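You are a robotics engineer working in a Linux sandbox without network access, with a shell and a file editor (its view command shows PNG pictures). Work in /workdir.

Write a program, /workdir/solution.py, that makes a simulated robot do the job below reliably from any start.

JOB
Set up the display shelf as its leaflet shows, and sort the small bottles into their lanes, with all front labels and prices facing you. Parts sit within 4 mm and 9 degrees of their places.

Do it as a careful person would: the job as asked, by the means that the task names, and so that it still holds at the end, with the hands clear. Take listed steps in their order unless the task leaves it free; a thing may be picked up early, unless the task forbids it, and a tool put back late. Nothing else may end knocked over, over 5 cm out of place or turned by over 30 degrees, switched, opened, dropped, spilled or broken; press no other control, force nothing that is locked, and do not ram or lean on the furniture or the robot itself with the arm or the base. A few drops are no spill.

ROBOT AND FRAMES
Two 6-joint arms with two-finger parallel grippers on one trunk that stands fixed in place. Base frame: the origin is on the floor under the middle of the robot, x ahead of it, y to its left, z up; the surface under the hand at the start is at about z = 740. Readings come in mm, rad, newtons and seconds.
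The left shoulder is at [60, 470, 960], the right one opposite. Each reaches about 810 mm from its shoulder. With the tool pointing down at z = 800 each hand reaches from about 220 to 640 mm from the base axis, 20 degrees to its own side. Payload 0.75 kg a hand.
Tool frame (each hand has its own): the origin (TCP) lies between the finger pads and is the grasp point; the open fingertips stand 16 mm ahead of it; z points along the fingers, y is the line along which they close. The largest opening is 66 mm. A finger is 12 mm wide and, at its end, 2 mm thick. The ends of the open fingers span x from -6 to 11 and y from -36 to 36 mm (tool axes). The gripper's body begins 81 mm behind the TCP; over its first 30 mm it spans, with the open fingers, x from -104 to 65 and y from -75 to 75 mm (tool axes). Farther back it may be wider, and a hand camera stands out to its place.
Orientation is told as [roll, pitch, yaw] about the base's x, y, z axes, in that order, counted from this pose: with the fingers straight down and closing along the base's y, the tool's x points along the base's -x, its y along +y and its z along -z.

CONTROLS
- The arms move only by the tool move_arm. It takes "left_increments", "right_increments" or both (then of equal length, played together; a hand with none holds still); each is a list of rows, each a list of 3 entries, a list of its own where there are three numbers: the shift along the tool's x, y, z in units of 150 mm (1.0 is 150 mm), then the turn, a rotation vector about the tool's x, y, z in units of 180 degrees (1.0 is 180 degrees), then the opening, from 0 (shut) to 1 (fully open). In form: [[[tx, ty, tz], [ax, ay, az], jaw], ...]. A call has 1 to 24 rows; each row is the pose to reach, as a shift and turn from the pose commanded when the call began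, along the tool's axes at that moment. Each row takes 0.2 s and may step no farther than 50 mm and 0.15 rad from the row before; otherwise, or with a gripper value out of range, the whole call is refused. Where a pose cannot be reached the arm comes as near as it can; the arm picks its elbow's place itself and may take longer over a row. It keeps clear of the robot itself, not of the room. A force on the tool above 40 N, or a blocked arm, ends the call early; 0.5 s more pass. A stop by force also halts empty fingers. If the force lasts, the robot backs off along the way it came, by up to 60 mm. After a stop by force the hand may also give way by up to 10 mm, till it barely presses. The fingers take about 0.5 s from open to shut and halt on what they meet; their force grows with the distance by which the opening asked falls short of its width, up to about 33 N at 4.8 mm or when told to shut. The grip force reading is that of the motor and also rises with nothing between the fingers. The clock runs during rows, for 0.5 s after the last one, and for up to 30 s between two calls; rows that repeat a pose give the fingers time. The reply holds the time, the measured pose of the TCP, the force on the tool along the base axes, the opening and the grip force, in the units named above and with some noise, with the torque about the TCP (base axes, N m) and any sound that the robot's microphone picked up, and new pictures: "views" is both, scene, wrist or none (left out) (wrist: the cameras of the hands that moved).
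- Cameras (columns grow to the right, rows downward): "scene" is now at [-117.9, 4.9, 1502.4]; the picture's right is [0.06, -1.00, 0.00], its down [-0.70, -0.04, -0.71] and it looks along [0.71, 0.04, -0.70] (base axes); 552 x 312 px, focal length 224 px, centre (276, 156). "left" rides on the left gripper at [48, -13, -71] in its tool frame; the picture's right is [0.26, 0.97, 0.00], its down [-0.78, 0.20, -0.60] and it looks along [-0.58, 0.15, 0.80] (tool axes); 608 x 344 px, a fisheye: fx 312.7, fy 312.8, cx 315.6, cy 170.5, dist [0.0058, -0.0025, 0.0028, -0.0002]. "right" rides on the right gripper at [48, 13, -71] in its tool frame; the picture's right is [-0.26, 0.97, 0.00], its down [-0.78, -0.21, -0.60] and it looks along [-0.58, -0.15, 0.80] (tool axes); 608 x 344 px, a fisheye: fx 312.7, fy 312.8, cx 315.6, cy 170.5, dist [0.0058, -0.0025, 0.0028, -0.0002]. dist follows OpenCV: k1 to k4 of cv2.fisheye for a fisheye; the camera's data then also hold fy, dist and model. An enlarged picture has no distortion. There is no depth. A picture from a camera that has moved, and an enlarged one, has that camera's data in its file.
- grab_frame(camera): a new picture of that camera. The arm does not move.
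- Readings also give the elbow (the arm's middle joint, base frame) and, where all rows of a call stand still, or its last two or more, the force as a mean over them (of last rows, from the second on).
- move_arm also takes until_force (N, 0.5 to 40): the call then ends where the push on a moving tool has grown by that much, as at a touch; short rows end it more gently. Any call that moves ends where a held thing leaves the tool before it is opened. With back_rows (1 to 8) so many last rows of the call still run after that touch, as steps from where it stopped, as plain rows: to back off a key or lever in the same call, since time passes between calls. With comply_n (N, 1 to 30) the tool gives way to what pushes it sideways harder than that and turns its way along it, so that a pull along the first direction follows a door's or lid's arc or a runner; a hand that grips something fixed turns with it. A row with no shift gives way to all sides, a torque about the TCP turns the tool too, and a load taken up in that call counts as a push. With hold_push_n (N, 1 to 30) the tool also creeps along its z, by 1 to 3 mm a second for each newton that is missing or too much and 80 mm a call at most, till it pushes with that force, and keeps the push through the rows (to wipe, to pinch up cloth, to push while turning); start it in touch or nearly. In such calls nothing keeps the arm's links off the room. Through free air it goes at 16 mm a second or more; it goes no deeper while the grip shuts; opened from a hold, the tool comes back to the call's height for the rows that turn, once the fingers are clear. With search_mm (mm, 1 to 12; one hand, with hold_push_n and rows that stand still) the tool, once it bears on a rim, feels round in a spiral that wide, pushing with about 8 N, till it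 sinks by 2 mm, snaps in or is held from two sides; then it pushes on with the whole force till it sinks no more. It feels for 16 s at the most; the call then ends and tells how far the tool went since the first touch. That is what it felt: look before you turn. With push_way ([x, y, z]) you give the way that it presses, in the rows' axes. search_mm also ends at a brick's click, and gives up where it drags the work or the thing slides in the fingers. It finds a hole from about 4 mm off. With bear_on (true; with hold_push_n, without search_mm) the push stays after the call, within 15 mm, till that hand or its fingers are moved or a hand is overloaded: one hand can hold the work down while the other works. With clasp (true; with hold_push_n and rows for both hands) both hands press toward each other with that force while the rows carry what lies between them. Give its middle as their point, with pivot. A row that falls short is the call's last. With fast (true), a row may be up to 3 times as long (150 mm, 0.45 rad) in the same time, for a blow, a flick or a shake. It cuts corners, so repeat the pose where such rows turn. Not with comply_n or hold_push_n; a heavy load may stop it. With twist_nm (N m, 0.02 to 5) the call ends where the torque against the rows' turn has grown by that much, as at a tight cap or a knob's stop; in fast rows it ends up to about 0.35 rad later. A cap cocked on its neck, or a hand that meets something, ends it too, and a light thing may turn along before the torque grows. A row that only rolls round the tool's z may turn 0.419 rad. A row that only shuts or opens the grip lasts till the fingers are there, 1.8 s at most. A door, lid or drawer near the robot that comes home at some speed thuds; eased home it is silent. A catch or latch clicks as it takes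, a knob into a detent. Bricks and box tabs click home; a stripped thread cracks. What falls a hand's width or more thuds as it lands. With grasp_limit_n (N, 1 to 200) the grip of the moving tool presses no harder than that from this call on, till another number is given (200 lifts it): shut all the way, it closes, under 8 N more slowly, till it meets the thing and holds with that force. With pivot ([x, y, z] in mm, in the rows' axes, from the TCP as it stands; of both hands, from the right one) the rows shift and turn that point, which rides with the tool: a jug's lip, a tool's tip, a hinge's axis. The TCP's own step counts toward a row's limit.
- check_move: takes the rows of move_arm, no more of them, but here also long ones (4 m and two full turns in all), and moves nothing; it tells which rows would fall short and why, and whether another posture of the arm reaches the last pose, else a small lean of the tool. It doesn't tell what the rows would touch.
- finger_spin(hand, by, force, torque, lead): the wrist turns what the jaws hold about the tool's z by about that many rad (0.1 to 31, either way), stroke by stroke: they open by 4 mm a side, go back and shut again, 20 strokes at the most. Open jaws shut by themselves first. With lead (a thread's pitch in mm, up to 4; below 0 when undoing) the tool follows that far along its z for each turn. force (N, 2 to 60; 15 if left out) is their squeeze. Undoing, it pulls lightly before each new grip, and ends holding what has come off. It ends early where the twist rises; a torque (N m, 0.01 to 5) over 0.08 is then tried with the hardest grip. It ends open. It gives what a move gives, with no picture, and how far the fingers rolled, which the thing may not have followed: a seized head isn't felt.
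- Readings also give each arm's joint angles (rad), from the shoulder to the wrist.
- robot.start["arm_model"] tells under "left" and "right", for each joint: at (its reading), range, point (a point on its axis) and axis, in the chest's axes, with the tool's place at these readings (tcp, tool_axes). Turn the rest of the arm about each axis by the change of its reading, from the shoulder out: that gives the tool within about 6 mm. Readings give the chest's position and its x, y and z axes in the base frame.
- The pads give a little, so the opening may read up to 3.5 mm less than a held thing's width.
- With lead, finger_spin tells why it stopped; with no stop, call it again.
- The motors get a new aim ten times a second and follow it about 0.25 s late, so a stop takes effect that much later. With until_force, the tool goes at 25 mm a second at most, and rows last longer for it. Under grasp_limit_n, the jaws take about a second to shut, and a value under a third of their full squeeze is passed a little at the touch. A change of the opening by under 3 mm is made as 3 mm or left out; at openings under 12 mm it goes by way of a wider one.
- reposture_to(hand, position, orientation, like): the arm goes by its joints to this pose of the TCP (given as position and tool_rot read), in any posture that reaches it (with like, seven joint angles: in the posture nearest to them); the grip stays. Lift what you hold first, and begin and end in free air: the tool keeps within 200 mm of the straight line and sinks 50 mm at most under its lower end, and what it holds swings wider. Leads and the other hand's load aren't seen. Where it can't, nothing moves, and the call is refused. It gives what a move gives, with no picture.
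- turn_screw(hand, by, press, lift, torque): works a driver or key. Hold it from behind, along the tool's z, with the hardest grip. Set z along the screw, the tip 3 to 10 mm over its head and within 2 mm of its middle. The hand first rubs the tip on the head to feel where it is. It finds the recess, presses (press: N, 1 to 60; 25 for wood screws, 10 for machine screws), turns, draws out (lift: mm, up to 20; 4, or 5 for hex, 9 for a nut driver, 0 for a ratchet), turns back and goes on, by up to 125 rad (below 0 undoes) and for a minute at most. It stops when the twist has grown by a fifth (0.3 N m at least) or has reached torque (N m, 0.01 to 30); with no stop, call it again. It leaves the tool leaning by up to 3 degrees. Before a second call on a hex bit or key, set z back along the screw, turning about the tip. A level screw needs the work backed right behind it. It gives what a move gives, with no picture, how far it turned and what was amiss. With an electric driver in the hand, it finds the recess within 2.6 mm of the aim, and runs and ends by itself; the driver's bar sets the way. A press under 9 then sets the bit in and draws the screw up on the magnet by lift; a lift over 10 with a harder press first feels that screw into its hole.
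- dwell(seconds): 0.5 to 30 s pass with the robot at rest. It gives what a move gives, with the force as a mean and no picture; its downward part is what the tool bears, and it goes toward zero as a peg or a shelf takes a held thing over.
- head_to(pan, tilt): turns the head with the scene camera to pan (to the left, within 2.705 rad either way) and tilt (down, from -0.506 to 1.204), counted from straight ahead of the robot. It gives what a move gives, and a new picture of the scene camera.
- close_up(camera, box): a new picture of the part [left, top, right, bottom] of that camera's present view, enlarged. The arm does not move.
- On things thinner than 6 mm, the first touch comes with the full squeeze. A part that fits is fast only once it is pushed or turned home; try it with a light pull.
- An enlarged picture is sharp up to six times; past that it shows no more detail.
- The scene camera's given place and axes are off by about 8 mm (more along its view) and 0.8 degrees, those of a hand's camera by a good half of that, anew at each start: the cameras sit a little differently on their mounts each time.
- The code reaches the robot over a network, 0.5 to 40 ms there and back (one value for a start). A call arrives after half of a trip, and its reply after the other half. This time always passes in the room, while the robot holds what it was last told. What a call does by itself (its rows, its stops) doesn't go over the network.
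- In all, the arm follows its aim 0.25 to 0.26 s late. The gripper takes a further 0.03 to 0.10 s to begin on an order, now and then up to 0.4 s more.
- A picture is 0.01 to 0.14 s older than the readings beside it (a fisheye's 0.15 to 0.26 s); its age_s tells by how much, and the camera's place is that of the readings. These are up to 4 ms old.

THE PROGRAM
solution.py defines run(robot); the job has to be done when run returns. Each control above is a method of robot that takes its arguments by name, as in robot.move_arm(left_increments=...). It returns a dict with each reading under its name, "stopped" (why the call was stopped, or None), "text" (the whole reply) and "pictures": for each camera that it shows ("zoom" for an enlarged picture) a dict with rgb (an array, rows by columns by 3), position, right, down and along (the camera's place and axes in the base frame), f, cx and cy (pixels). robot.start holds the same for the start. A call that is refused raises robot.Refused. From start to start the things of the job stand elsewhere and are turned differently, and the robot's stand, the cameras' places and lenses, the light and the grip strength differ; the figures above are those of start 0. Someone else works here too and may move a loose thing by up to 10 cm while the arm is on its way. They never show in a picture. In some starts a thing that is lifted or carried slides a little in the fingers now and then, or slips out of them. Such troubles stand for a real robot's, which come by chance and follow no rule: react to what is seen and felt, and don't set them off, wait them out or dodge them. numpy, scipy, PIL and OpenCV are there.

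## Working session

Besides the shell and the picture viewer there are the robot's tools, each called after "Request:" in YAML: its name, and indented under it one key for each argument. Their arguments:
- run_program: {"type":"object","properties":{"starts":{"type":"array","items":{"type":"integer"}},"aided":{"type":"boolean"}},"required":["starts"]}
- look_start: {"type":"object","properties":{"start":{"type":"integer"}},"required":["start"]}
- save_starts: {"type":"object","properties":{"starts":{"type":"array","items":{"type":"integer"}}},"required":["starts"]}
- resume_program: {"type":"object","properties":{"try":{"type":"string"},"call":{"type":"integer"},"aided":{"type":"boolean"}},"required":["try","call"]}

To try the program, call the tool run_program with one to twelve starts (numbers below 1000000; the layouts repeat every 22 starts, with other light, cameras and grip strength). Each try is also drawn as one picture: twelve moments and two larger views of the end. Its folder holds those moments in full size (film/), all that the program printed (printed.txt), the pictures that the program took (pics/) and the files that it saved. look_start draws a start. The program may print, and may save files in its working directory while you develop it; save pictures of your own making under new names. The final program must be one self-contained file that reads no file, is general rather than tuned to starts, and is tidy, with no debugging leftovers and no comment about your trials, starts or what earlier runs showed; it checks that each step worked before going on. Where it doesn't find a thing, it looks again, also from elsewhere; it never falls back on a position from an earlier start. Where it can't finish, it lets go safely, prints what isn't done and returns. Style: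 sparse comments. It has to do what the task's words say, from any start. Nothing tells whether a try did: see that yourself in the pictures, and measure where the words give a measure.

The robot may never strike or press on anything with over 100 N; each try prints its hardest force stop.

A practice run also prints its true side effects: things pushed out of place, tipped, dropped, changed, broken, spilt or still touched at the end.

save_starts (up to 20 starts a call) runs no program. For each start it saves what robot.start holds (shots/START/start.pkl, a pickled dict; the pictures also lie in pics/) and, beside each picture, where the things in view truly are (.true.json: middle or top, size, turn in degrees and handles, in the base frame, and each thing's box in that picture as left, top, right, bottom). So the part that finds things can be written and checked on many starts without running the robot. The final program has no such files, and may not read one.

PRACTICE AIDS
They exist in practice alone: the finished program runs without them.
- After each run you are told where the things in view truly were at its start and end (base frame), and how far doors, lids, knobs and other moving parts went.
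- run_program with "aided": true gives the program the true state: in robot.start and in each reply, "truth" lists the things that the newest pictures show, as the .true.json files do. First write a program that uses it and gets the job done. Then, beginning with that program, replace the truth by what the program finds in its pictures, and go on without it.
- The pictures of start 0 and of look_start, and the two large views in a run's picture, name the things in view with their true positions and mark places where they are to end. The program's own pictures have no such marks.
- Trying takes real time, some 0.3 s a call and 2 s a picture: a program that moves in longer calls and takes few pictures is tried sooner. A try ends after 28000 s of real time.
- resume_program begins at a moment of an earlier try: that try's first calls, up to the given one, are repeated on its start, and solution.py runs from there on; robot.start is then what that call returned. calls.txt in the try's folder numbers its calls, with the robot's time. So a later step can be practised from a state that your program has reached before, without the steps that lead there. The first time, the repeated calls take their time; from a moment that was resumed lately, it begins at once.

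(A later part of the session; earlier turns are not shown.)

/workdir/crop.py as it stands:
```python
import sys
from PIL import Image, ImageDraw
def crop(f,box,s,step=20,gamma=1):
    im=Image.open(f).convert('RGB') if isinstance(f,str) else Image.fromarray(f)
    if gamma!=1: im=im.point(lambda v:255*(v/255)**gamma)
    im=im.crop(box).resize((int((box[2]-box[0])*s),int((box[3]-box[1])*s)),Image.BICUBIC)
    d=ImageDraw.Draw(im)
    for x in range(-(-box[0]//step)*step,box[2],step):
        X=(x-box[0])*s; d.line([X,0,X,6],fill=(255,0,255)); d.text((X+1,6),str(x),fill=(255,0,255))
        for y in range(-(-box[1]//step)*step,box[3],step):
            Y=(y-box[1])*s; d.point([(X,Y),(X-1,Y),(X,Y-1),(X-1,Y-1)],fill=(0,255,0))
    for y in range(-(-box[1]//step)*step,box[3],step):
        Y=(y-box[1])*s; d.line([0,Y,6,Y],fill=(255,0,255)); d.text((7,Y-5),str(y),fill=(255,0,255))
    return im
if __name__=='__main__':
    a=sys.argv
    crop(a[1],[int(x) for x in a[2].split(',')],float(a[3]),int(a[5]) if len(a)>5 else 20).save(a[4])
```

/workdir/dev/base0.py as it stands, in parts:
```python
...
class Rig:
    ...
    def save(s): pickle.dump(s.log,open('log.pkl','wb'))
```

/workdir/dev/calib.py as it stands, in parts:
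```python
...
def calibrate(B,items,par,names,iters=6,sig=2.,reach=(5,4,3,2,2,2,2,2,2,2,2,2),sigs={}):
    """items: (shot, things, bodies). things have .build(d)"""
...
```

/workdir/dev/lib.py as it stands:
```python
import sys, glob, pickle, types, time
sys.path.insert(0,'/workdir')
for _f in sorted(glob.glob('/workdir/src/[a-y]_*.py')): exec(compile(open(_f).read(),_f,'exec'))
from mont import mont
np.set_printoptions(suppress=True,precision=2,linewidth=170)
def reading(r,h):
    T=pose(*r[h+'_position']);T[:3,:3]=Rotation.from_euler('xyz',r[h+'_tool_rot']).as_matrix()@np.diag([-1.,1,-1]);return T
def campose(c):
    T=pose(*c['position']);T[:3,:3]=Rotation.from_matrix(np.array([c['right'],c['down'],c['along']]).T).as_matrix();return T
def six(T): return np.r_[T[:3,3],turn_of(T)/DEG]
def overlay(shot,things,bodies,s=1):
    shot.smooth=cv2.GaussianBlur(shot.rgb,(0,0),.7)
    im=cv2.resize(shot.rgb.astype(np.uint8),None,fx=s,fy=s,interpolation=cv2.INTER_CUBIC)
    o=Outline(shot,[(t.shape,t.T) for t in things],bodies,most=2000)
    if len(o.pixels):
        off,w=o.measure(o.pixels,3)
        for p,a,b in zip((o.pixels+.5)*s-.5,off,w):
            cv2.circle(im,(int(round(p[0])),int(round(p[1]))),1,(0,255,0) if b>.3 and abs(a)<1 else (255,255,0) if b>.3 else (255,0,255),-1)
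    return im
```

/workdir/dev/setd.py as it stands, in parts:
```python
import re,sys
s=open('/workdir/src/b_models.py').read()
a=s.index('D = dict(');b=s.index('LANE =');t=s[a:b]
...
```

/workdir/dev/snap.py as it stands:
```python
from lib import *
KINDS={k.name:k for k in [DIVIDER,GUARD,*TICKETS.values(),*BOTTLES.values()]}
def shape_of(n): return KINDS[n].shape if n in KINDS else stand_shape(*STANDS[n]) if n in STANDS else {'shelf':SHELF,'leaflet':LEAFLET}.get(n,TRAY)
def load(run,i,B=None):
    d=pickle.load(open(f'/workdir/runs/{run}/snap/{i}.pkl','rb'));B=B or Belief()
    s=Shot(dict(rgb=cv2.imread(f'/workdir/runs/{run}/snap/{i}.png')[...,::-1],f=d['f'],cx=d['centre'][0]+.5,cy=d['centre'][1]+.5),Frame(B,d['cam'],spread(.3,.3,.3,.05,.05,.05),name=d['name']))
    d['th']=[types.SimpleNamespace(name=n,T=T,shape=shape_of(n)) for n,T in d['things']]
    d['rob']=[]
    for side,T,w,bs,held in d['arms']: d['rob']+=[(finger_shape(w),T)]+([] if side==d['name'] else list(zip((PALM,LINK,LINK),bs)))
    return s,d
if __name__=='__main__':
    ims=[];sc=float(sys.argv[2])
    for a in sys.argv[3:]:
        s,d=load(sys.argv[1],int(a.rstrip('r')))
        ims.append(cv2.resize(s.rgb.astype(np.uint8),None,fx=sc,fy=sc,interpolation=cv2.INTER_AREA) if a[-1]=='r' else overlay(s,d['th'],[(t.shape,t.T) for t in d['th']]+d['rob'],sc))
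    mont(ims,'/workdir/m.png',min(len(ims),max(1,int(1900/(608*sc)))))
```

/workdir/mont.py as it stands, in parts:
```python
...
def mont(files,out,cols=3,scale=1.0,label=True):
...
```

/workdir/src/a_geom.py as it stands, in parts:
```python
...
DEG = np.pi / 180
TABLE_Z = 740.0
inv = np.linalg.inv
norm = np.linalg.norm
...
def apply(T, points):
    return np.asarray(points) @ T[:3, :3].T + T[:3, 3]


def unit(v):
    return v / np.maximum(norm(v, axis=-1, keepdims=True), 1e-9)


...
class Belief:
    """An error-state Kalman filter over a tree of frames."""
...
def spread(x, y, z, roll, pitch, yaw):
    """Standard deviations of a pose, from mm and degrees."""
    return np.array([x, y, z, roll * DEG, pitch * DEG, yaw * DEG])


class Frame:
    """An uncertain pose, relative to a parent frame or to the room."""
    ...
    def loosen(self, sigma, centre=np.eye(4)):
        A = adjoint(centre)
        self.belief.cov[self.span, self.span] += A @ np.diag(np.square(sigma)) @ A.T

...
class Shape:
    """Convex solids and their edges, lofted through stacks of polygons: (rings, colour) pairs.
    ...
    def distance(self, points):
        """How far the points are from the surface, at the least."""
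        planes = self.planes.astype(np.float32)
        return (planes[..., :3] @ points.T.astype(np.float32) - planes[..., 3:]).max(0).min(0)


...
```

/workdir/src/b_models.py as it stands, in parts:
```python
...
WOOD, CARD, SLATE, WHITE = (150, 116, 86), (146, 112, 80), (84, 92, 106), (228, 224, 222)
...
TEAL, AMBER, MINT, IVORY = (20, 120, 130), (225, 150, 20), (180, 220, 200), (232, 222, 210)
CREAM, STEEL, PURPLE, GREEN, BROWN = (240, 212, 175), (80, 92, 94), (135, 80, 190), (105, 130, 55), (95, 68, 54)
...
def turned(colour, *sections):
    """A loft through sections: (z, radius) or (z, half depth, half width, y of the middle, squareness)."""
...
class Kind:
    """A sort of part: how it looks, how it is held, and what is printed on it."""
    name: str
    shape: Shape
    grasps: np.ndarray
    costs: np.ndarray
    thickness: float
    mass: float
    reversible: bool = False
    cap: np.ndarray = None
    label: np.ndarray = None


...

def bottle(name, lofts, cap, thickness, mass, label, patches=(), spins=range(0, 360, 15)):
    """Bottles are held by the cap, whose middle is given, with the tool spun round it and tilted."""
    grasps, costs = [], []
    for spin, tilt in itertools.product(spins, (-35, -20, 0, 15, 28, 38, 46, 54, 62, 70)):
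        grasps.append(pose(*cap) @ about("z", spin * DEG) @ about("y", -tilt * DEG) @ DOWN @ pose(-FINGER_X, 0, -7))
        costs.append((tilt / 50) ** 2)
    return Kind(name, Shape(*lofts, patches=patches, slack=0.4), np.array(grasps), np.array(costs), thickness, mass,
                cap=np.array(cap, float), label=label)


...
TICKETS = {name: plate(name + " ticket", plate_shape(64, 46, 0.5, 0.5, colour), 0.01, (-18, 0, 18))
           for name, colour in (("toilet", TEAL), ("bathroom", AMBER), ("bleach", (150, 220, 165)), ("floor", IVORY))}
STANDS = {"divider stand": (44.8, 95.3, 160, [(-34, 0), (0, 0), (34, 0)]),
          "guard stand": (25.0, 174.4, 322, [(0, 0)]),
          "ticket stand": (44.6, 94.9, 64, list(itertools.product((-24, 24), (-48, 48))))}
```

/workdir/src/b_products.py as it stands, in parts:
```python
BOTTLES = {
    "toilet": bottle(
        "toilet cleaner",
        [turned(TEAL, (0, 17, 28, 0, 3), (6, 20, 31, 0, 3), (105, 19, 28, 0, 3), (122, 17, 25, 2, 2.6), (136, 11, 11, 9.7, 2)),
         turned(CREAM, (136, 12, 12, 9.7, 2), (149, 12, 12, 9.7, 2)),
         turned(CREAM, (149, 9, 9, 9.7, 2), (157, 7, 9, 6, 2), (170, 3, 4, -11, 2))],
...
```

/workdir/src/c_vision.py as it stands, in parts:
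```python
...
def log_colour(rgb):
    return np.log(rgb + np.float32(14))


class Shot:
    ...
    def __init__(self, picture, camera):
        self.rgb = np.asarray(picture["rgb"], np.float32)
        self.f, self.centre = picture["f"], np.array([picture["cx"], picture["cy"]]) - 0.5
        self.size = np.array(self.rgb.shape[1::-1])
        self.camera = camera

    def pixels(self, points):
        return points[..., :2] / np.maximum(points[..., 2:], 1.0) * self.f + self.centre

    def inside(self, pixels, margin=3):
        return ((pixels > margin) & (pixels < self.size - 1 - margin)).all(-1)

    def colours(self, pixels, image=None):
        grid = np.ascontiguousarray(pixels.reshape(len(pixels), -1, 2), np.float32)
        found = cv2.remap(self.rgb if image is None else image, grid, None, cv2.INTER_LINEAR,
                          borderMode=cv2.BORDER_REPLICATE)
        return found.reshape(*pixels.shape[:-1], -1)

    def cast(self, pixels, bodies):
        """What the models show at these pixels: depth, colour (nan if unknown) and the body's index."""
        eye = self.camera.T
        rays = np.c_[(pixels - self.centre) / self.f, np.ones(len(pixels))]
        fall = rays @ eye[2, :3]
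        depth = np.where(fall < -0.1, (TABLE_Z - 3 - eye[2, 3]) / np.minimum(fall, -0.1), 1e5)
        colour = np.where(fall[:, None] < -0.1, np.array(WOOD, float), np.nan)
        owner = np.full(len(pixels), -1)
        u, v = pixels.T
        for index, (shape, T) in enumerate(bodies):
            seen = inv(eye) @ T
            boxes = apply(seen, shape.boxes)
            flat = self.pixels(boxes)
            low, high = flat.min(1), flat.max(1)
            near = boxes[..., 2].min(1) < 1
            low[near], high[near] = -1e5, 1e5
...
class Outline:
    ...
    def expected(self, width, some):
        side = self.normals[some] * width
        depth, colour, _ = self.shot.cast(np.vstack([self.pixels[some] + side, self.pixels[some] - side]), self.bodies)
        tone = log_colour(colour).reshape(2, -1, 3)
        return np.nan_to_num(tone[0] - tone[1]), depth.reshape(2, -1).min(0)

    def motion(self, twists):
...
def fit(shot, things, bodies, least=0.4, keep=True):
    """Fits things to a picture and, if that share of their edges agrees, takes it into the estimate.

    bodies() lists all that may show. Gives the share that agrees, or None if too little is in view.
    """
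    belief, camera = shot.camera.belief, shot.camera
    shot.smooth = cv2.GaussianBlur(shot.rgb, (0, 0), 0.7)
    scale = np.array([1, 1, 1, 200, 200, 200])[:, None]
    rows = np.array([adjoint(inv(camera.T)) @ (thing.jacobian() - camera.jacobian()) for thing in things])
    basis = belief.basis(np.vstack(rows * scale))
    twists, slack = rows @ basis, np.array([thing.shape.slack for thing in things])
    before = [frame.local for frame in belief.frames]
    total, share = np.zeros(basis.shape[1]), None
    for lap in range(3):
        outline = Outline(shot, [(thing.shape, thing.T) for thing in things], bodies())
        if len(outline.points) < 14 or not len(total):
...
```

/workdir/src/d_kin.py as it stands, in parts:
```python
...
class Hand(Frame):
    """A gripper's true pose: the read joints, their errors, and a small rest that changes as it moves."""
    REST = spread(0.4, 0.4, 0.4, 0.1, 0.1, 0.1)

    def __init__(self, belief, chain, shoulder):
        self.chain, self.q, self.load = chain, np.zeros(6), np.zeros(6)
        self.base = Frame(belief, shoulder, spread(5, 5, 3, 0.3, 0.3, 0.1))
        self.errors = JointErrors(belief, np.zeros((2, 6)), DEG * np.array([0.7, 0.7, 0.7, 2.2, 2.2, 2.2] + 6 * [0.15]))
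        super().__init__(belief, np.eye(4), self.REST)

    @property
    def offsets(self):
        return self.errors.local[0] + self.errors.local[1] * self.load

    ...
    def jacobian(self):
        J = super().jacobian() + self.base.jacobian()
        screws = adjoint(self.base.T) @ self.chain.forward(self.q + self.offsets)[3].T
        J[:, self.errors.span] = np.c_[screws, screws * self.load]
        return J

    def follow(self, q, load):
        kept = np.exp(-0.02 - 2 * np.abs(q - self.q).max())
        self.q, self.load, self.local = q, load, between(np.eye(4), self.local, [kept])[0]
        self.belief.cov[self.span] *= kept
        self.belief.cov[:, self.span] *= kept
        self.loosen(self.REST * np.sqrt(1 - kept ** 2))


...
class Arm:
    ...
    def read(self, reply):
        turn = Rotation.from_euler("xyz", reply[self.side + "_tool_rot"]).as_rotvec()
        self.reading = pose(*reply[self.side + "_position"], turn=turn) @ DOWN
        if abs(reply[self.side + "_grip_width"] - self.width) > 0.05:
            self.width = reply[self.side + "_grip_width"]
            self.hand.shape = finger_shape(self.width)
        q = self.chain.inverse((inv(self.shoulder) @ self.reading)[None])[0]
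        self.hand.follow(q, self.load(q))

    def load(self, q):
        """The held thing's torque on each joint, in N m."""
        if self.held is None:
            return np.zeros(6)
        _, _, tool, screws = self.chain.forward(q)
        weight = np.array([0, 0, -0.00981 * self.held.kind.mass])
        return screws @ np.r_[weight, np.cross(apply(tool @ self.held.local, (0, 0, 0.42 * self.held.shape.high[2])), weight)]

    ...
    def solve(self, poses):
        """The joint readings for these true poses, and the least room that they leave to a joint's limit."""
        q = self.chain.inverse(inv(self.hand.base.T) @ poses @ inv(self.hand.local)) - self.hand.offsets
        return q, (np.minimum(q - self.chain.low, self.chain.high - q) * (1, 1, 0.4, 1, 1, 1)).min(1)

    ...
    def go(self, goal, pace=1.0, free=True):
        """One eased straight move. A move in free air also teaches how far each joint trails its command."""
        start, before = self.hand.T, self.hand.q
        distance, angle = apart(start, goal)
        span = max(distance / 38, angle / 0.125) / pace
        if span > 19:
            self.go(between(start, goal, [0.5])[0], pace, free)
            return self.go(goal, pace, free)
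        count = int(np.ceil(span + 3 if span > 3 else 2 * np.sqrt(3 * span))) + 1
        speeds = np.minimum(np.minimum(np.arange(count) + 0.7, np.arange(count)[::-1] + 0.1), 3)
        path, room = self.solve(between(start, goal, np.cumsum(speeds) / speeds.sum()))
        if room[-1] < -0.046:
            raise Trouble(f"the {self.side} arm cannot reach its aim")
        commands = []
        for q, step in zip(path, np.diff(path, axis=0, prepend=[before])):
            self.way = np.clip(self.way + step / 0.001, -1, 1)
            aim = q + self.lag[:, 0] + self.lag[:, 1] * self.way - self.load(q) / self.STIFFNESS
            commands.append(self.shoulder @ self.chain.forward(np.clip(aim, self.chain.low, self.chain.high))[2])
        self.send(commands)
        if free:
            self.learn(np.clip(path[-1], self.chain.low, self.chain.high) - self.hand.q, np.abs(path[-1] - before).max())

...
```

```bash
cd /workdir; cat > dev/ed.py <<'E'
import sys
def sub(f,*pairs):
    s=open('/workdir/'+f).read()
    for a,b in zip(pairs[::2],pairs[1::2]):
        assert s.count(a)==1,(f,s.count(a),a); s=s.replace(a,b)
    open('/workdir/'+f,'w').write(s)
def cut(f,a,b,new):
    s=open('/workdir/'+f).read(); i=s.index(a); j=s.index(b,i+1) if b else len(s)
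    open('/workdir/'+f,'w').write(s[:i]+new+s[j:])
E
cd dev; python3 - <<'E'
from ed import *
sub('src/d_kin.py',
"REST = spread(0.4, 0.4, 0.4, 0.1, 0.1, 0.1)","REST = spread(0.5, 0.5, 0.5, 0.14, 0.14, 0.14)",
"self.chain, self.q, self.load = chain, np.zeros(6), np.zeros(6)","self.chain, self.q, self.load, self.signs = chain, np.zeros(6), np.zeros(6), np.ones(6)",
"return self.errors.local[0] + self","return self.errors.local[0] * self.signs + self",
"np.c_[screws, screws * self.load]","np.c_[screws * self.signs, screws * self.load]",
"        self.hand.follow(q, self.load(q))\n","        self.hand.follow(q, self.load(q))\n        self.hand.signs[4] = np.copysign(1, reply[self.side + \"_joint angles\"][5])\n",
"span = max(distance / 38, angle / 0.125) / pace","span = max(distance / 38 / pace, angle / 0.125 / pace, np.abs(self.solve(goal[None])[0] - before).max() / 0.14)",
"if span > 19:","if span > 19 and distance + 130 * angle > 30:")
sub('src/c_vision.py',
"""        fall = rays @ eye[2, :3]
        depth = np.where(fall < -0.1, (TABLE_Z - 3 - eye[2, 3]) / np.minimum(fall, -0.1), 1e5)
        colour = np.where(fall[:, None] < -0.1, np.array(WOOD, float), np.nan)
""","""        depth = (TABLE_Z - 3 - eye[2, 3]) / np.minimum(rays @ eye[2, :3], -0.01)
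        on_table = (np.abs(apply(eye, rays * depth[:, None])[:, :2] - (470, 60)) < (310, 540)).all(1)
        colour = np.where(on_table[:, None], np.array(WOOD, float), np.nan)
""",
"""        side = self.normals[some] * width
        depth, colour, _ = self.shot.cast(np.vstack([self.pixels[some] + side, self.pixels[some] - side]), self.bodies)
        tone = log_colour(colour).reshape(2, -1, 3)
        return np.nan_to_num(tone[0] - tone[1]), depth.reshape(2, -1).min(0)
""","""        pixels, sides = np.tile(self.pixels[some], (2, 1)), np.vstack([self.normals[some], -self.normals[some]])
        depth, colour, _ = self.shot.cast(pixels + sides * width, self.bodies)
        unknown = np.isnan(colour[:, 0])
        if unknown.any():
            colour[unknown] = self.shot.colours((pixels + sides * (width + 8))[unknown], self.shot.smooth)
        tone = log_colour(colour).reshape(2, -1, 3)
        return (tone[0] - tone[1]) * ~unknown.reshape(2, -1, 1).all(0), depth.reshape(2, -1).min(0)
""",
"    shot.smooth = cv2.GaussianBlur(shot.rgb, (0, 0), 0.7)\n","",
"        self.camera = camera\n","        self.camera, self.smooth = camera, cv2.GaussianBlur(self.rgb, (0, 0), 0.7)\n")
E
cat > t11.py <<'E'
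from snap import *
# collect views (run,id,camera pose) with trustworthy bottle poses
V=[]
ids=[59,83,112,137,164,191,238,261,284,309,335,358,408,436,460,486,513,546]
for i in ids:
    for j in (i,i+1,i+2):
        B=Belief(); s,d=load('010_start25',j,B)
        k=int(np.argmin([norm(t.T[:3,3]-(285,60,740)) for t in d['th']]))
        if j==i+1:
            s.camera.loosen(spread(4,4,4,1.2,1.2,1.2)); th=[Frame(B,t.T,np.zeros(6),shape=t.shape) for t in d['th'] if t.name=='shelf' or t.name in STANDS or t.name=='divider']
            print(round(fit(s,th,lambda:[(t.shape,t.T) for t in d['th']]+d['rob'],.5),2),end=' ')
        V.append(('010_start25',j,s.camera.T,[k],i))
for (run,side),v in pickle.load(open('post.pkl','rb')).items():
    for x in v[-10:]+(v[:-10:3] if side=='left' else []):
        s,d=load(run,x[0]); ks=[k for k,t in enumerate(d['th']) if t.name in [b.name for b in BOTTLES.values()]]
        V.append((run,x[0],x[3],ks[:6] if side=='left' else ks[6:7],0))
for run in ('011_start47','011_start12'):
    for j,sl in ((20,slice(0,6)),(21,slice(6,8))):
        s,d=load(run,j); V.append((run,j,s.camera.T,ks[sl],0))
pickle.dump(V,open('views.pkl','wb'));print(len(V))
ims=[]
for run,j,T,ks,_ in V[54:]:
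    s,d=load(run,j); s.camera.local=T
    for k in ks:
        t=d['th'][k]
        if 'bath' in t.name:
            c=apply(inv(T)@t.T,[(0,0,0),(0,0,170)]); p=s.pixels(c)
            if s.inside(p,-20).all() and norm(p[0]-p[1])>150:
                im=overlay(s,[t],[(t.shape,t.T) for t in d['th']]+d['rob'],1)
                a=np.degrees(np.arctan2((p[1]-p[0])[0],-(p[1]-p[0])[1])); M=cv2.getRotationMatrix2D(tuple(p.mean(0)),a,300/norm(p[0]-p[1])); M[:,2]+=(115,190)-p.mean(0)
                ims.append(cv2.warpAffine(im,M,(230,380)))
mont(ims[:24],'/workdir/m.png',8)
E
rm -f ../m*.png; python3 t11.py
```

```text
0.72 0.73 0.71 0.72 0.72 0.71 0.72 0.72 0.72 0.71 0.71 0.72 0.72 0.72 0.72 0.72 0.73 0.73 121
```

View /workdir/m.png

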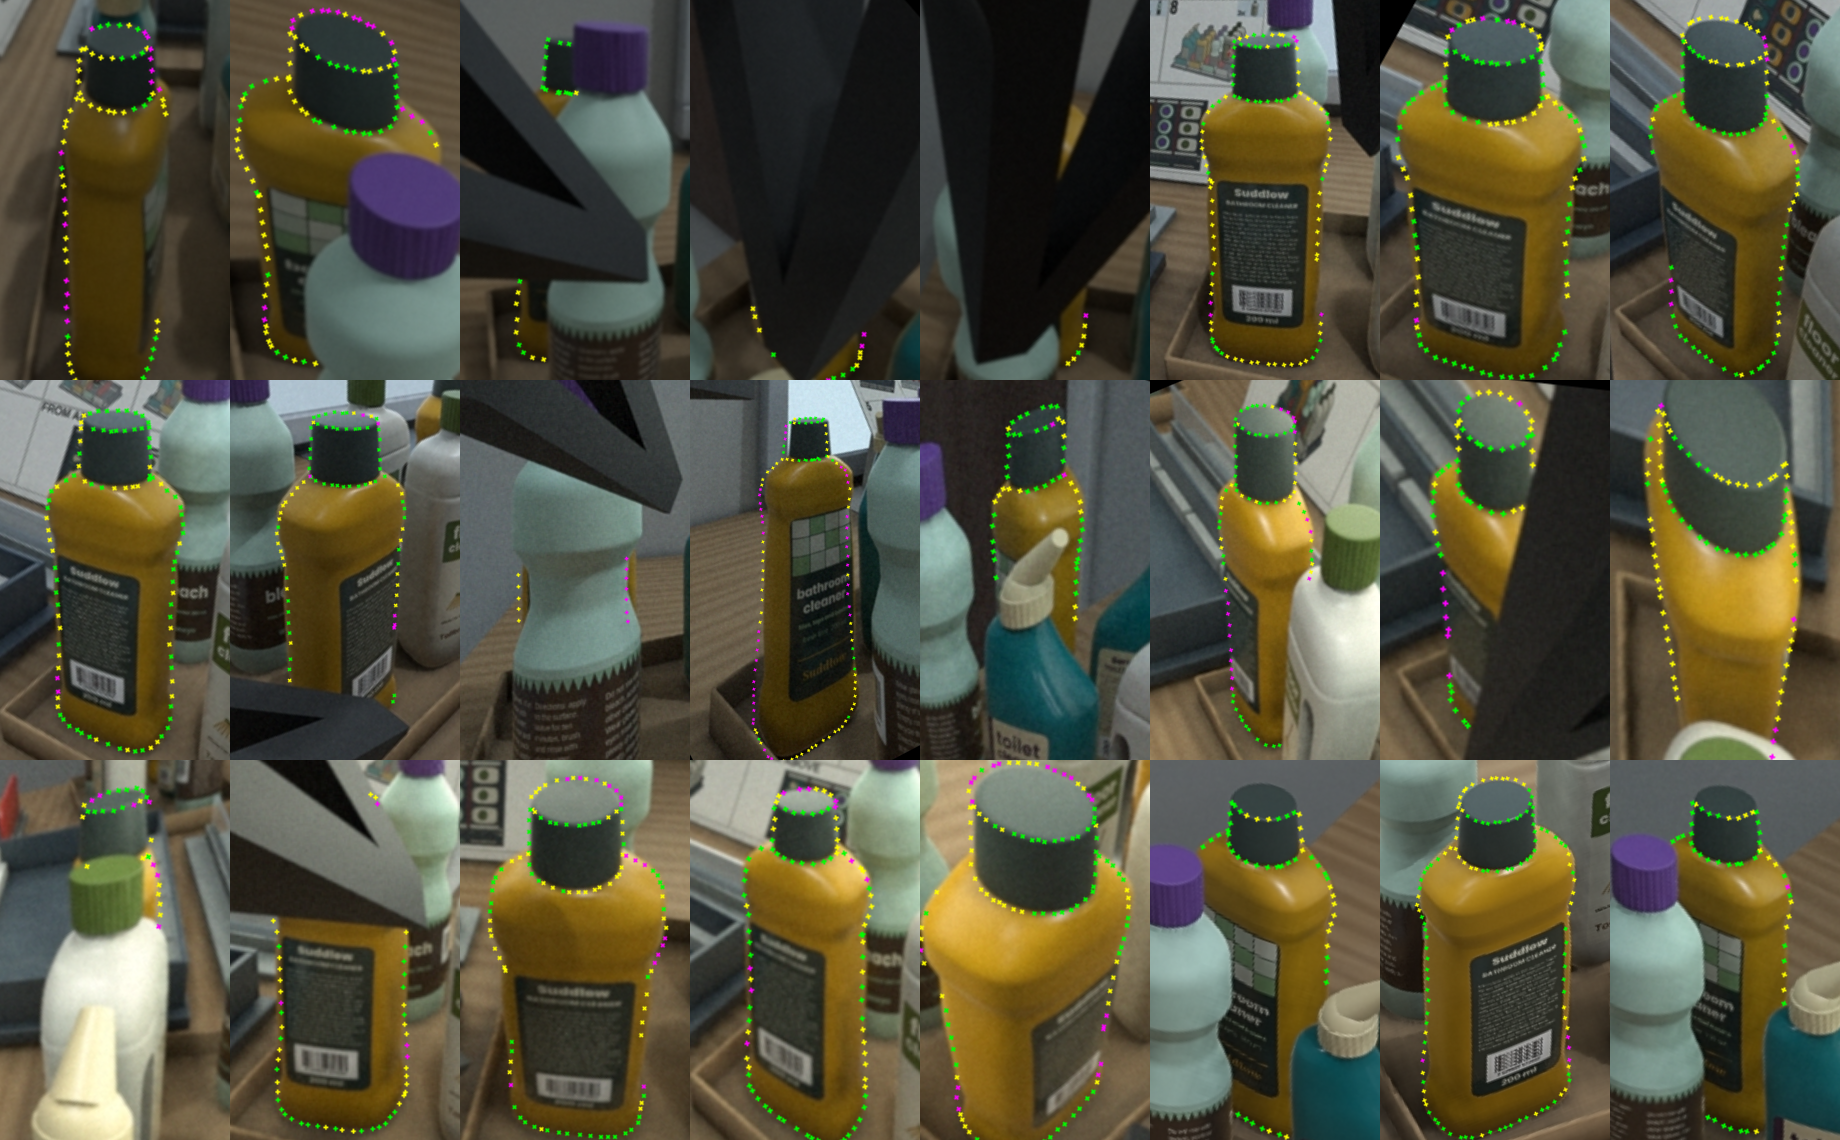

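```bash
cd /workdir/dev; cat > t12.py <<'E'
from snap import *
from calib import calibrate
import re
T={
'toilet':"""[turned(TEAL, (0, <16>, <27>, 0, P), (5, <19>, <30>, 0, P), (50, <20>, <30>, 0, P), (<98>, <19>, <28>, <0>, P), (116, <15>, <19>, <5>, 2.4), (131, <12>, <13>, <9>, 2), (<136>, 9, 9, Y, 2)),
 turned(CREAM, (<138>, R, R, Y, 2), (Z, R, R, Y, 2)),
 turned(CREAM, (Z, <10>, <10>, Y, 2), (153, <7>, <8>, <7>, 2), (<167>, <3.5>, <4>, <-9>, 2))]|P=3,Y=9.7,R=12,Z=147""",
'bathroom':"""[turned(AMBER, (0, <15>, <27>, 0, P), (5, <18>, <29>, 0, P), (<18>, <19>, <30>, 0, P), (<32>, <17>, <26>, 0, P), (<112>, <17>, <26>, 0, P), (<122>, <19>, <30>, 0, P), (136, <18>, <28>, 0, P), (143, <15>, <21>, 0, 2.6), (Z, <13>)),
 turned(STEEL, (Z, <15>), (170, <13.5>))]|P=3.5,Z=147""",
'bleach':"""[turned(MINT, (0, <20>), (5, <23.5>), (<78>, <23.5>), (<98>, <17>), (<106>, <17>), (<120>, <23>), (<138>, <23>), (152, <18>), (Z, <11>)),
 turned(PURPLE, (Z, R), (186, R))]|Z=163,R=13""",
'floor':"""[turned(WHITE, (0, <17>, <28>, 0, P), (7, <20.5>, <32.5>, 0, P), (<128>, <20>, <31>, 0, P), (141, <18>, <27>, <0>, P), (148, <13>, <16>, <0>, 2), (Z, <10>, <10>, Y, 2)),
 turned(GREEN, (Z, R, R, Y, 2), (171, R, R, Y, 2))]|P=3,Z=153,R=12,Y=0"""}
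V=pickle.load(open('views.pkl','rb'))
for n in sys.argv[1:]:
    src,ex=T[n].split('|'); par=eval('dict(%s)'%ex)
    def rep(m): k='a%d'%len(par); par[k]=float(m[1]); return k
    src=re.sub(r'<([-\d.]+)>',rep,src)
    build=lambda d,src=src:Shape(*eval(src,globals(),vars(d)),patches=BOTTLES[n].shape.patches)
    B=Belief();items=[];F={}
    for run,j,C,ks,g in V:
        s,d=load(run,j); ks=[k for k in ks if d['th'][k].name.startswith(n)]
        if not ks or not s.inside(s.pixels(apply(inv(C)@d['th'][ks[0]].T,[(0,0,0),(0,0,90),(0,0,170)]))).any(): continue
        s.camera=Frame(B,C,spread(.3,.3,.3,.05,.05,.05)); th=[]
        for k in ks:
            if (run,k,g) not in F: F[run,k,g]=Frame(B,d['th'][k].T,spread(.4,.4,.2,.02,.02,.4)); F[run,k,g].build=build
            d['th'][k]=F[run,k,g]; th.append(d['th'][k])
        s.rgb=s.rgb.astype(np.uint8); s.smooth=None
        items.append((s,th,lambda d=d:[(t.shape,t.T) for t in d['th']]+d['rob']))
    calibrate(B,items,par,list(par),iters=7,sig=1.5,reach=(6,5,4,3,3,2,2),sigs=dict(P=.5))
    print(re.sub(r'\b(a\d+|[PYRZ])\b',lambda m:'%.1f'%par[m[1]],src))
E
export OMP_NUM_THREADS=1; (python3 t12.py toilet bleach > o1.txt 2>&1 &  python3 t12.py floor bathroom > o2.txt 2>&1; wait); cat o1.txt o2.txt | grep -v "a[0-9]="
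```

```text
median 0.648
[turned(TEAL, (0, 16.1, 25.8, 0, 3.3), (5, 18.4, 28.2, 0, 3.3), (50, 18.9, 29.5, 0, 3.3), (94.3, 19.1, 28.6, -0.1, 3.3), (116, 15.8, 19.7, 10.9, 2.4), (131, 12.5, 12.9, 12.8, 2), (134.6, 9, 9, 8.8, 2)),
 turned(CREAM, (134.6, 12.3, 12.3, 8.8, 2), (145.2, 12.3, 12.3, 8.8, 2)),
 turned(CREAM, (145.2, 11.5, 10.4, 8.8, 2), (153, 8.2, 8.8, 7.9, 2), (166.2, 4.7, 5.4, -6.8, 2))]
median 0.421
[turned(MINT, (0, 20.2), (5, 22.9), (79.5, 22.9), (97.1, 17.8), (109.4, 17.7), (120.8, 23.7), (142.6, 23.2), (152, 19.2), (163.6, 11.2)),
 turned(PURPLE, (163.6, 12.8), (186, 12.8))]
median 0.551
[turned(WHITE, (0, 14.5, 26.3, 0, 4.5), (7, 20.3, 31.3, 0, 4.5), (125.9, 20.4, 32.7, 0, 4.5), (141, 18.2, 27.0, 1.6, 4.5), (148, 14.4, 15.4, 2.6, 2), (152.2, 9.8, 9.7, 3.4, 2)),
 turned(GREEN, (152.2, 11.9, 11.9, 3.4, 2), (171, 11.9, 11.9, 3.4, 2))]
median 0.45
[turned(AMBER, (0, 15.6, 27.6, 0, 3.7), (5, 18.5, 29.3, 0, 3.7), (17.9, 17.9, 28.0, 0, 3.7), (31.7, 16.3, 27.4, 0, 3.7), (112.8, 17.1, 26.7, 0, 3.7), (122.9, 18.5, 28.3, 0, 3.7), (136, 18.1, 28.0, 0, 3.7), (143, 17.3, 20.0, 0, 2.6), (147.7, 13.0)),
 turned(STEEL, (147.7, 14.7), (170, 13.0))]
```

```bash
cd /workdir/dev; python3 - <<'E'
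from ed import *
cut('dev/t12.py',"T={","V=pickle",'''T={
'toilet':"""[turned(TEAL, (0, <16>, <26>, 0, P), (5, <18.5>, <28.5>, 0, P), (50, <19>, <29.5>, 0, P), (<94>, <19>, <28.6>, <0>, P), (116, <15.8>, <19.7>, <11>, 2.6), (130, <12.5>, <13.5>, <13>, 2.3), (H, 9, <9>, <11>, 2)),
 turned(CREAM, (H, R, R, Y, 2), (Z, R, R, Y, 2)),
 turned(CREAM, (Z, <11>, <10.4>, Y, 2), (153, <8>, <8.8>, <8>, 2), (<168>, <4>, <4.5>, <-9>, 2))]|P=3.3,Y=9.7,R=12.3,Z=145,H=135""",
'floor':"""[turned(WHITE, (0, <14.5>, <26>, 0, P), (7, <20.3>, <31.3>, 0, P), (<128>, <20.4>, <32.5>, 0, P), (141, <18.2>, <27>, <1.6>, P), (148, <14.4>, <15.4>, <2.6>, 2), (Z, <9.8>, <9.8>, Y, 2)),
 turned(GREEN, (Z, R, R, Y, 2), (171, R, R, Y, 2))]|P=4.5,Z=152.2,R=11.9,Y=3.4"""}
''')
E
export OMP_NUM_THREADS=1; (python3 t12.py toilet > o1.txt 2>&1 &  python3 t12.py floor > o2.txt 2>&1; wait); cat o1.txt o2.txt | grep -v "a[0-9]="
```

```text
median 0.614
[turned(TEAL, (0, 16.1, 25.4, 0, 3.5), (5, 18.3, 28.0, 0, 3.5), (50, 18.7, 29.2, 0, 3.5), (92.9, 18.9, 28.8, -0.4, 3.5), (116, 15.6, 19.6, 11.1, 2.6), (130, 12.3, 14.3, 14.1, 2.3), (H, 9, 9.0, 9.6, 2)),
 turned(CREAM, (H, 12.3, 12.3, 8.8, 2), (145.1, 12.3, 12.3, 8.8, 2)),
 turned(CREAM, (145.1, 11.6, 10.4, 8.8, 2), (153, 8.3, 8.9, 7.9, 2), (166.5, 4.6, 5.2, -6.9, 2))]
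median 0.462
[turned(WHITE, (0, 14.2, 25.9, 0, 4.7), (7, 20.2, 31.5, 0, 4.7), (126.0, 20.3, 32.7, 0, 4.7), (141, 18.2, 26.8, 1.8, 4.7), (148, 14.6, 14.7, 3.5, 2), (152.2, 9.6, 9.9, 3.8, 2)),
 turned(GREEN, (152.2, 12.0, 12.0, 3.8, 2), (171, 12.0, 12.0, 3.8, 2))]
```

```bash
cd /workdir; cat > src/b_products.py <<'E'

BOTTLES = {
    "toilet": bottle(
        "toilet cleaner", (0, 15, 141), 24,
        [turned(TEAL, (0, 16.1, 25.4, 0, 3.5), (5, 18.3, 28, 0, 3.5), (50, 18.7, 29.2, 0, 3.5), (93, 18.9, 28.8, 0, 3.5),
                (116, 15.6, 19.6, 11.1, 2.6), (130, 12.3, 14.3, 14.1, 2.3), (134.6, 9, 9, 15, 2)),
         turned(CREAM, (134.6, 12.3, 12.3, 15, 2), (145.1, 12.3, 12.3, 15, 2)),
         turned(CREAM, (145.1, 11, 11, 15, 2), (153, 8, 8.5, 12, 2), (168, 4, 4.6, -2, 2))],
        [], spins=[a + b for a in (90, 270) for b in range(-45, 46, 15)]),
    "bathroom": bottle(
        "bathroom cleaner", (0, 0, 158), 28,
        [turned(AMBER, (0, 15.6, 27.6, 0, 3.7), (5, 18.5, 29.3, 0, 3.7), (31.7, 16.5, 27.2, 0, 3.7),
                (112.8, 17, 26.8, 0, 3.7), (122.9, 18.5, 28.5, 0, 3.7), (136, 18.1, 28, 0, 3.7), (143, 17.3, 20, 0, 2.6),
                (147.7, 13)),
         turned(STEEL, (147.7, 14.7), (170, 13))],
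        []),
    "bleach": bottle(
        "bleach", (0, 0, 174), 25.5,
        [turned(MINT, (0, 20.2), (5, 23.1), (79.5, 23.1), (97.1, 17.8), (109.4, 17.7), (120.8, 23.5), (142.6, 23.2),
                (152, 19.2), (163.6, 11.2)),
         turned(PURPLE, (163.6, 12.8), (186, 12.8))],
        []),
    "floor": bottle(
        "floor cleaner", (0, 3.8, 161), 24,
        [turned(WHITE, (0, 14.2, 25.9, 0, 4.7), (7, 20.2, 31.5, 0, 4.7), (126, 20.3, 32.5, 0, 4.7),
                (141, 18.2, 26.8, 1.8, 4.7), (148, 14.6, 14.7, 3.5, 2), (152.2, 9.7, 9.7, 3.8, 2)),
         turned(GREEN, (152.2, 12, 12, 3.8, 2), (171, 12, 12, 3.8, 2))],
        [])}
E
cd dev; python3 - <<'E'
from ed import *
sub('src/b_models.py',"def bottle(name, lofts, cap, thickness, mass, label, patches=(), spins","def bottle(name, cap, thickness, lofts, patches, spins","""thickness, mass,
                cap=np.array(cap, float), label=label)""","""thickness, 0.12,
                cap=np.array(cap, float))""","    label: np.ndarray = None\n","")
E
cat > t13.py <<'E'
from snap import *
V=pickle.load(open('views.pkl','rb'));ims=[]
for o in (1,2):
  for run,j,T,ks,_ in V[18+o:36:3]:
    s,d=load(run,j); s.camera.local=T; t=d['th'][ks[0]]
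    p=s.pixels(apply(inv(T)@t.T,[(0,0,0),(0,0,170)]))*2
    im=overlay(s,[t],[(t.shape,t.T) for t in d['th']]+d['rob'],2)
    a=np.degrees(np.arctan2((p[1]-p[0])[0],-(p[1]-p[0])[1])); M=cv2.getRotationMatrix2D(tuple(p.mean(0)),a,1); M[:,2]+=(150,250)-p.mean(0)
    ims.append(cv2.warpAffine(im,M,(300,480)))
mont(ims,'/workdir/m.png',6)
E
rm -f ../m*.png; python3 t13.py
```

```text
(no output)
```

View /workdir/m.png

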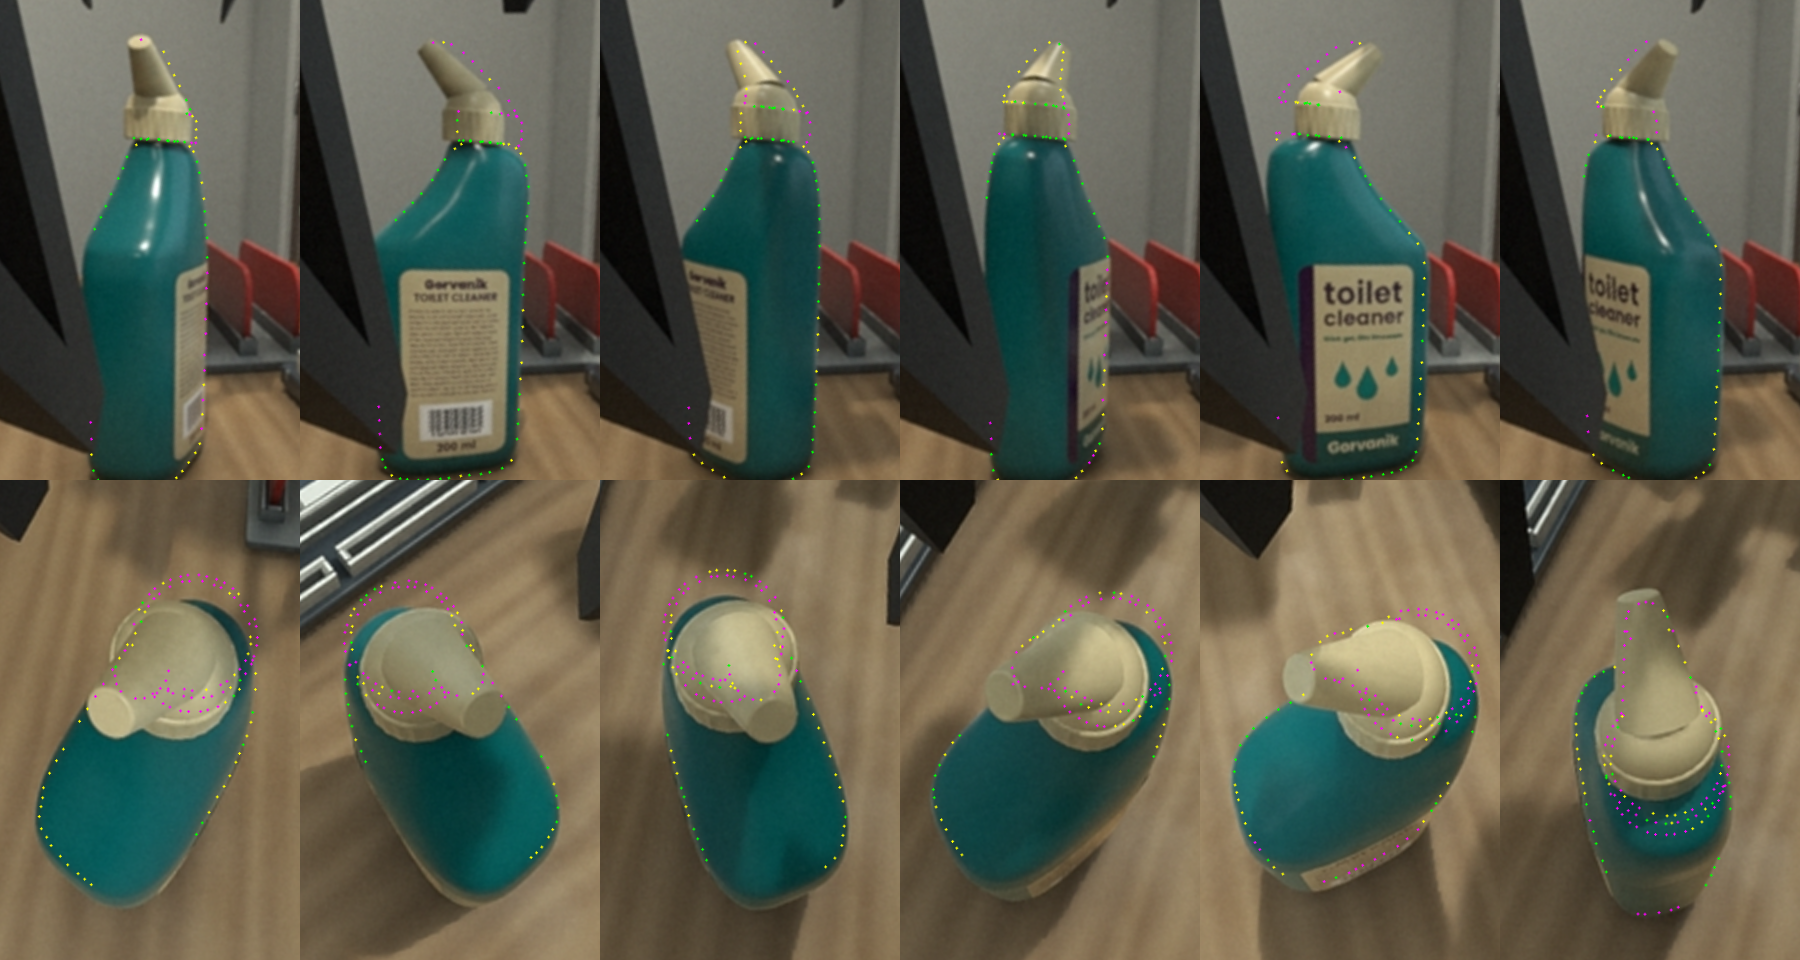

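```bash
cd /workdir/dev; python3 - <<'E'
from ed import *
sub('src/b_products.py',"(0, 15, 141)","(0, 8.8, 140)","(134.6, 9, 9, 15, 2)","(134.6, 9, 9, 9.6, 2)","(134.6, 12.3, 12.3, 15, 2), (145.1, 12.3, 12.3, 15, 2)","(134.6, 12.2, 12.2, 8.8, 2), (145.5, 12.2, 12.2, 8.8, 2)",
"(145.1, 11, 11, 15, 2), (153, 8, 8.5, 12, 2), (168, 4, 4.6, -2, 2)","(145.5, 11, 11, 8.8, 2), (153, 8.3, 8.9, 7.6, 2), (168, 4, 4.6, -8, 2)")
E
cat > t14.py <<'E'
from snap import *
from crop import crop
V=pickle.load(open('views.pkl','rb'));out=[]
for n,K in BOTTLES.items():
    z=np.arange(130,0,-.5)
    if n=='bleach':
        a=np.arange(-180,180,1.25)*DEG; N=np.c_[-np.cos(a),-np.sin(a),0*a][None].repeat(len(z),0); P=N*23.1; P[...,2]=z[:,None]
    else:
        y=np.r_[np.arange(35,-35,-.5),np.arange(-35,35,.5)]; sg=np.r_[-np.ones(140),np.ones(140)]
        P=np.zeros((len(z),280,3));P[...,1]=y;P[...,2]=z[:,None];P[...,0]=sg*22;N=np.zeros_like(P);N[...,0]=sg
        for _ in range(25): P[...,0]=sg*np.maximum(sg*P[...,0]-K.shape.distance(P.reshape(-1,3)).reshape(P.shape[:2]),0)
    acc=np.zeros(P.shape);W=np.zeros(P.shape[:2])+1e-30
    for run,j,T,ks,_ in V:
        s,d=load(run,j); s.camera.local=T
        if n!='bathroom' and not _: continue
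        for k in ks:
            t=d['th'][k]
            if not t.name.startswith(n): continue
            S=inv(T)@t.T; c=apply(S,P.reshape(-1,3)); px=s.pixels(c)
            if not s.inside(px).any(): continue
            dep,_c,ow=s.cast(px,[(t.shape,t.T) for t in d['th']]+d['rob'])
            w=(s.inside(px)&(ow==k)&(abs(dep-c[:,2])<3))*np.maximum(-(unit(c)*(N.reshape(-1,3)@S[:3,:3].T)).sum(1),0)*s.f/c[:,2]
            w=w.reshape(W.shape)**8; acc+=w[...,None]*s.colours(px.reshape(*W.shape,2)); W+=w
    im=acc/W[...,None]; np.save(f'tex_{n}.npy',im); out.append(np.array(crop((im*230/np.percentile(im,99)).clip(0,255).astype(np.uint8),(0,0,im.shape[1],260),3,20)))
mont(out,'/workdir/m.png',2)
E
rm -f ../m*.png; python3 t14.py
```

```text
(no output)
```

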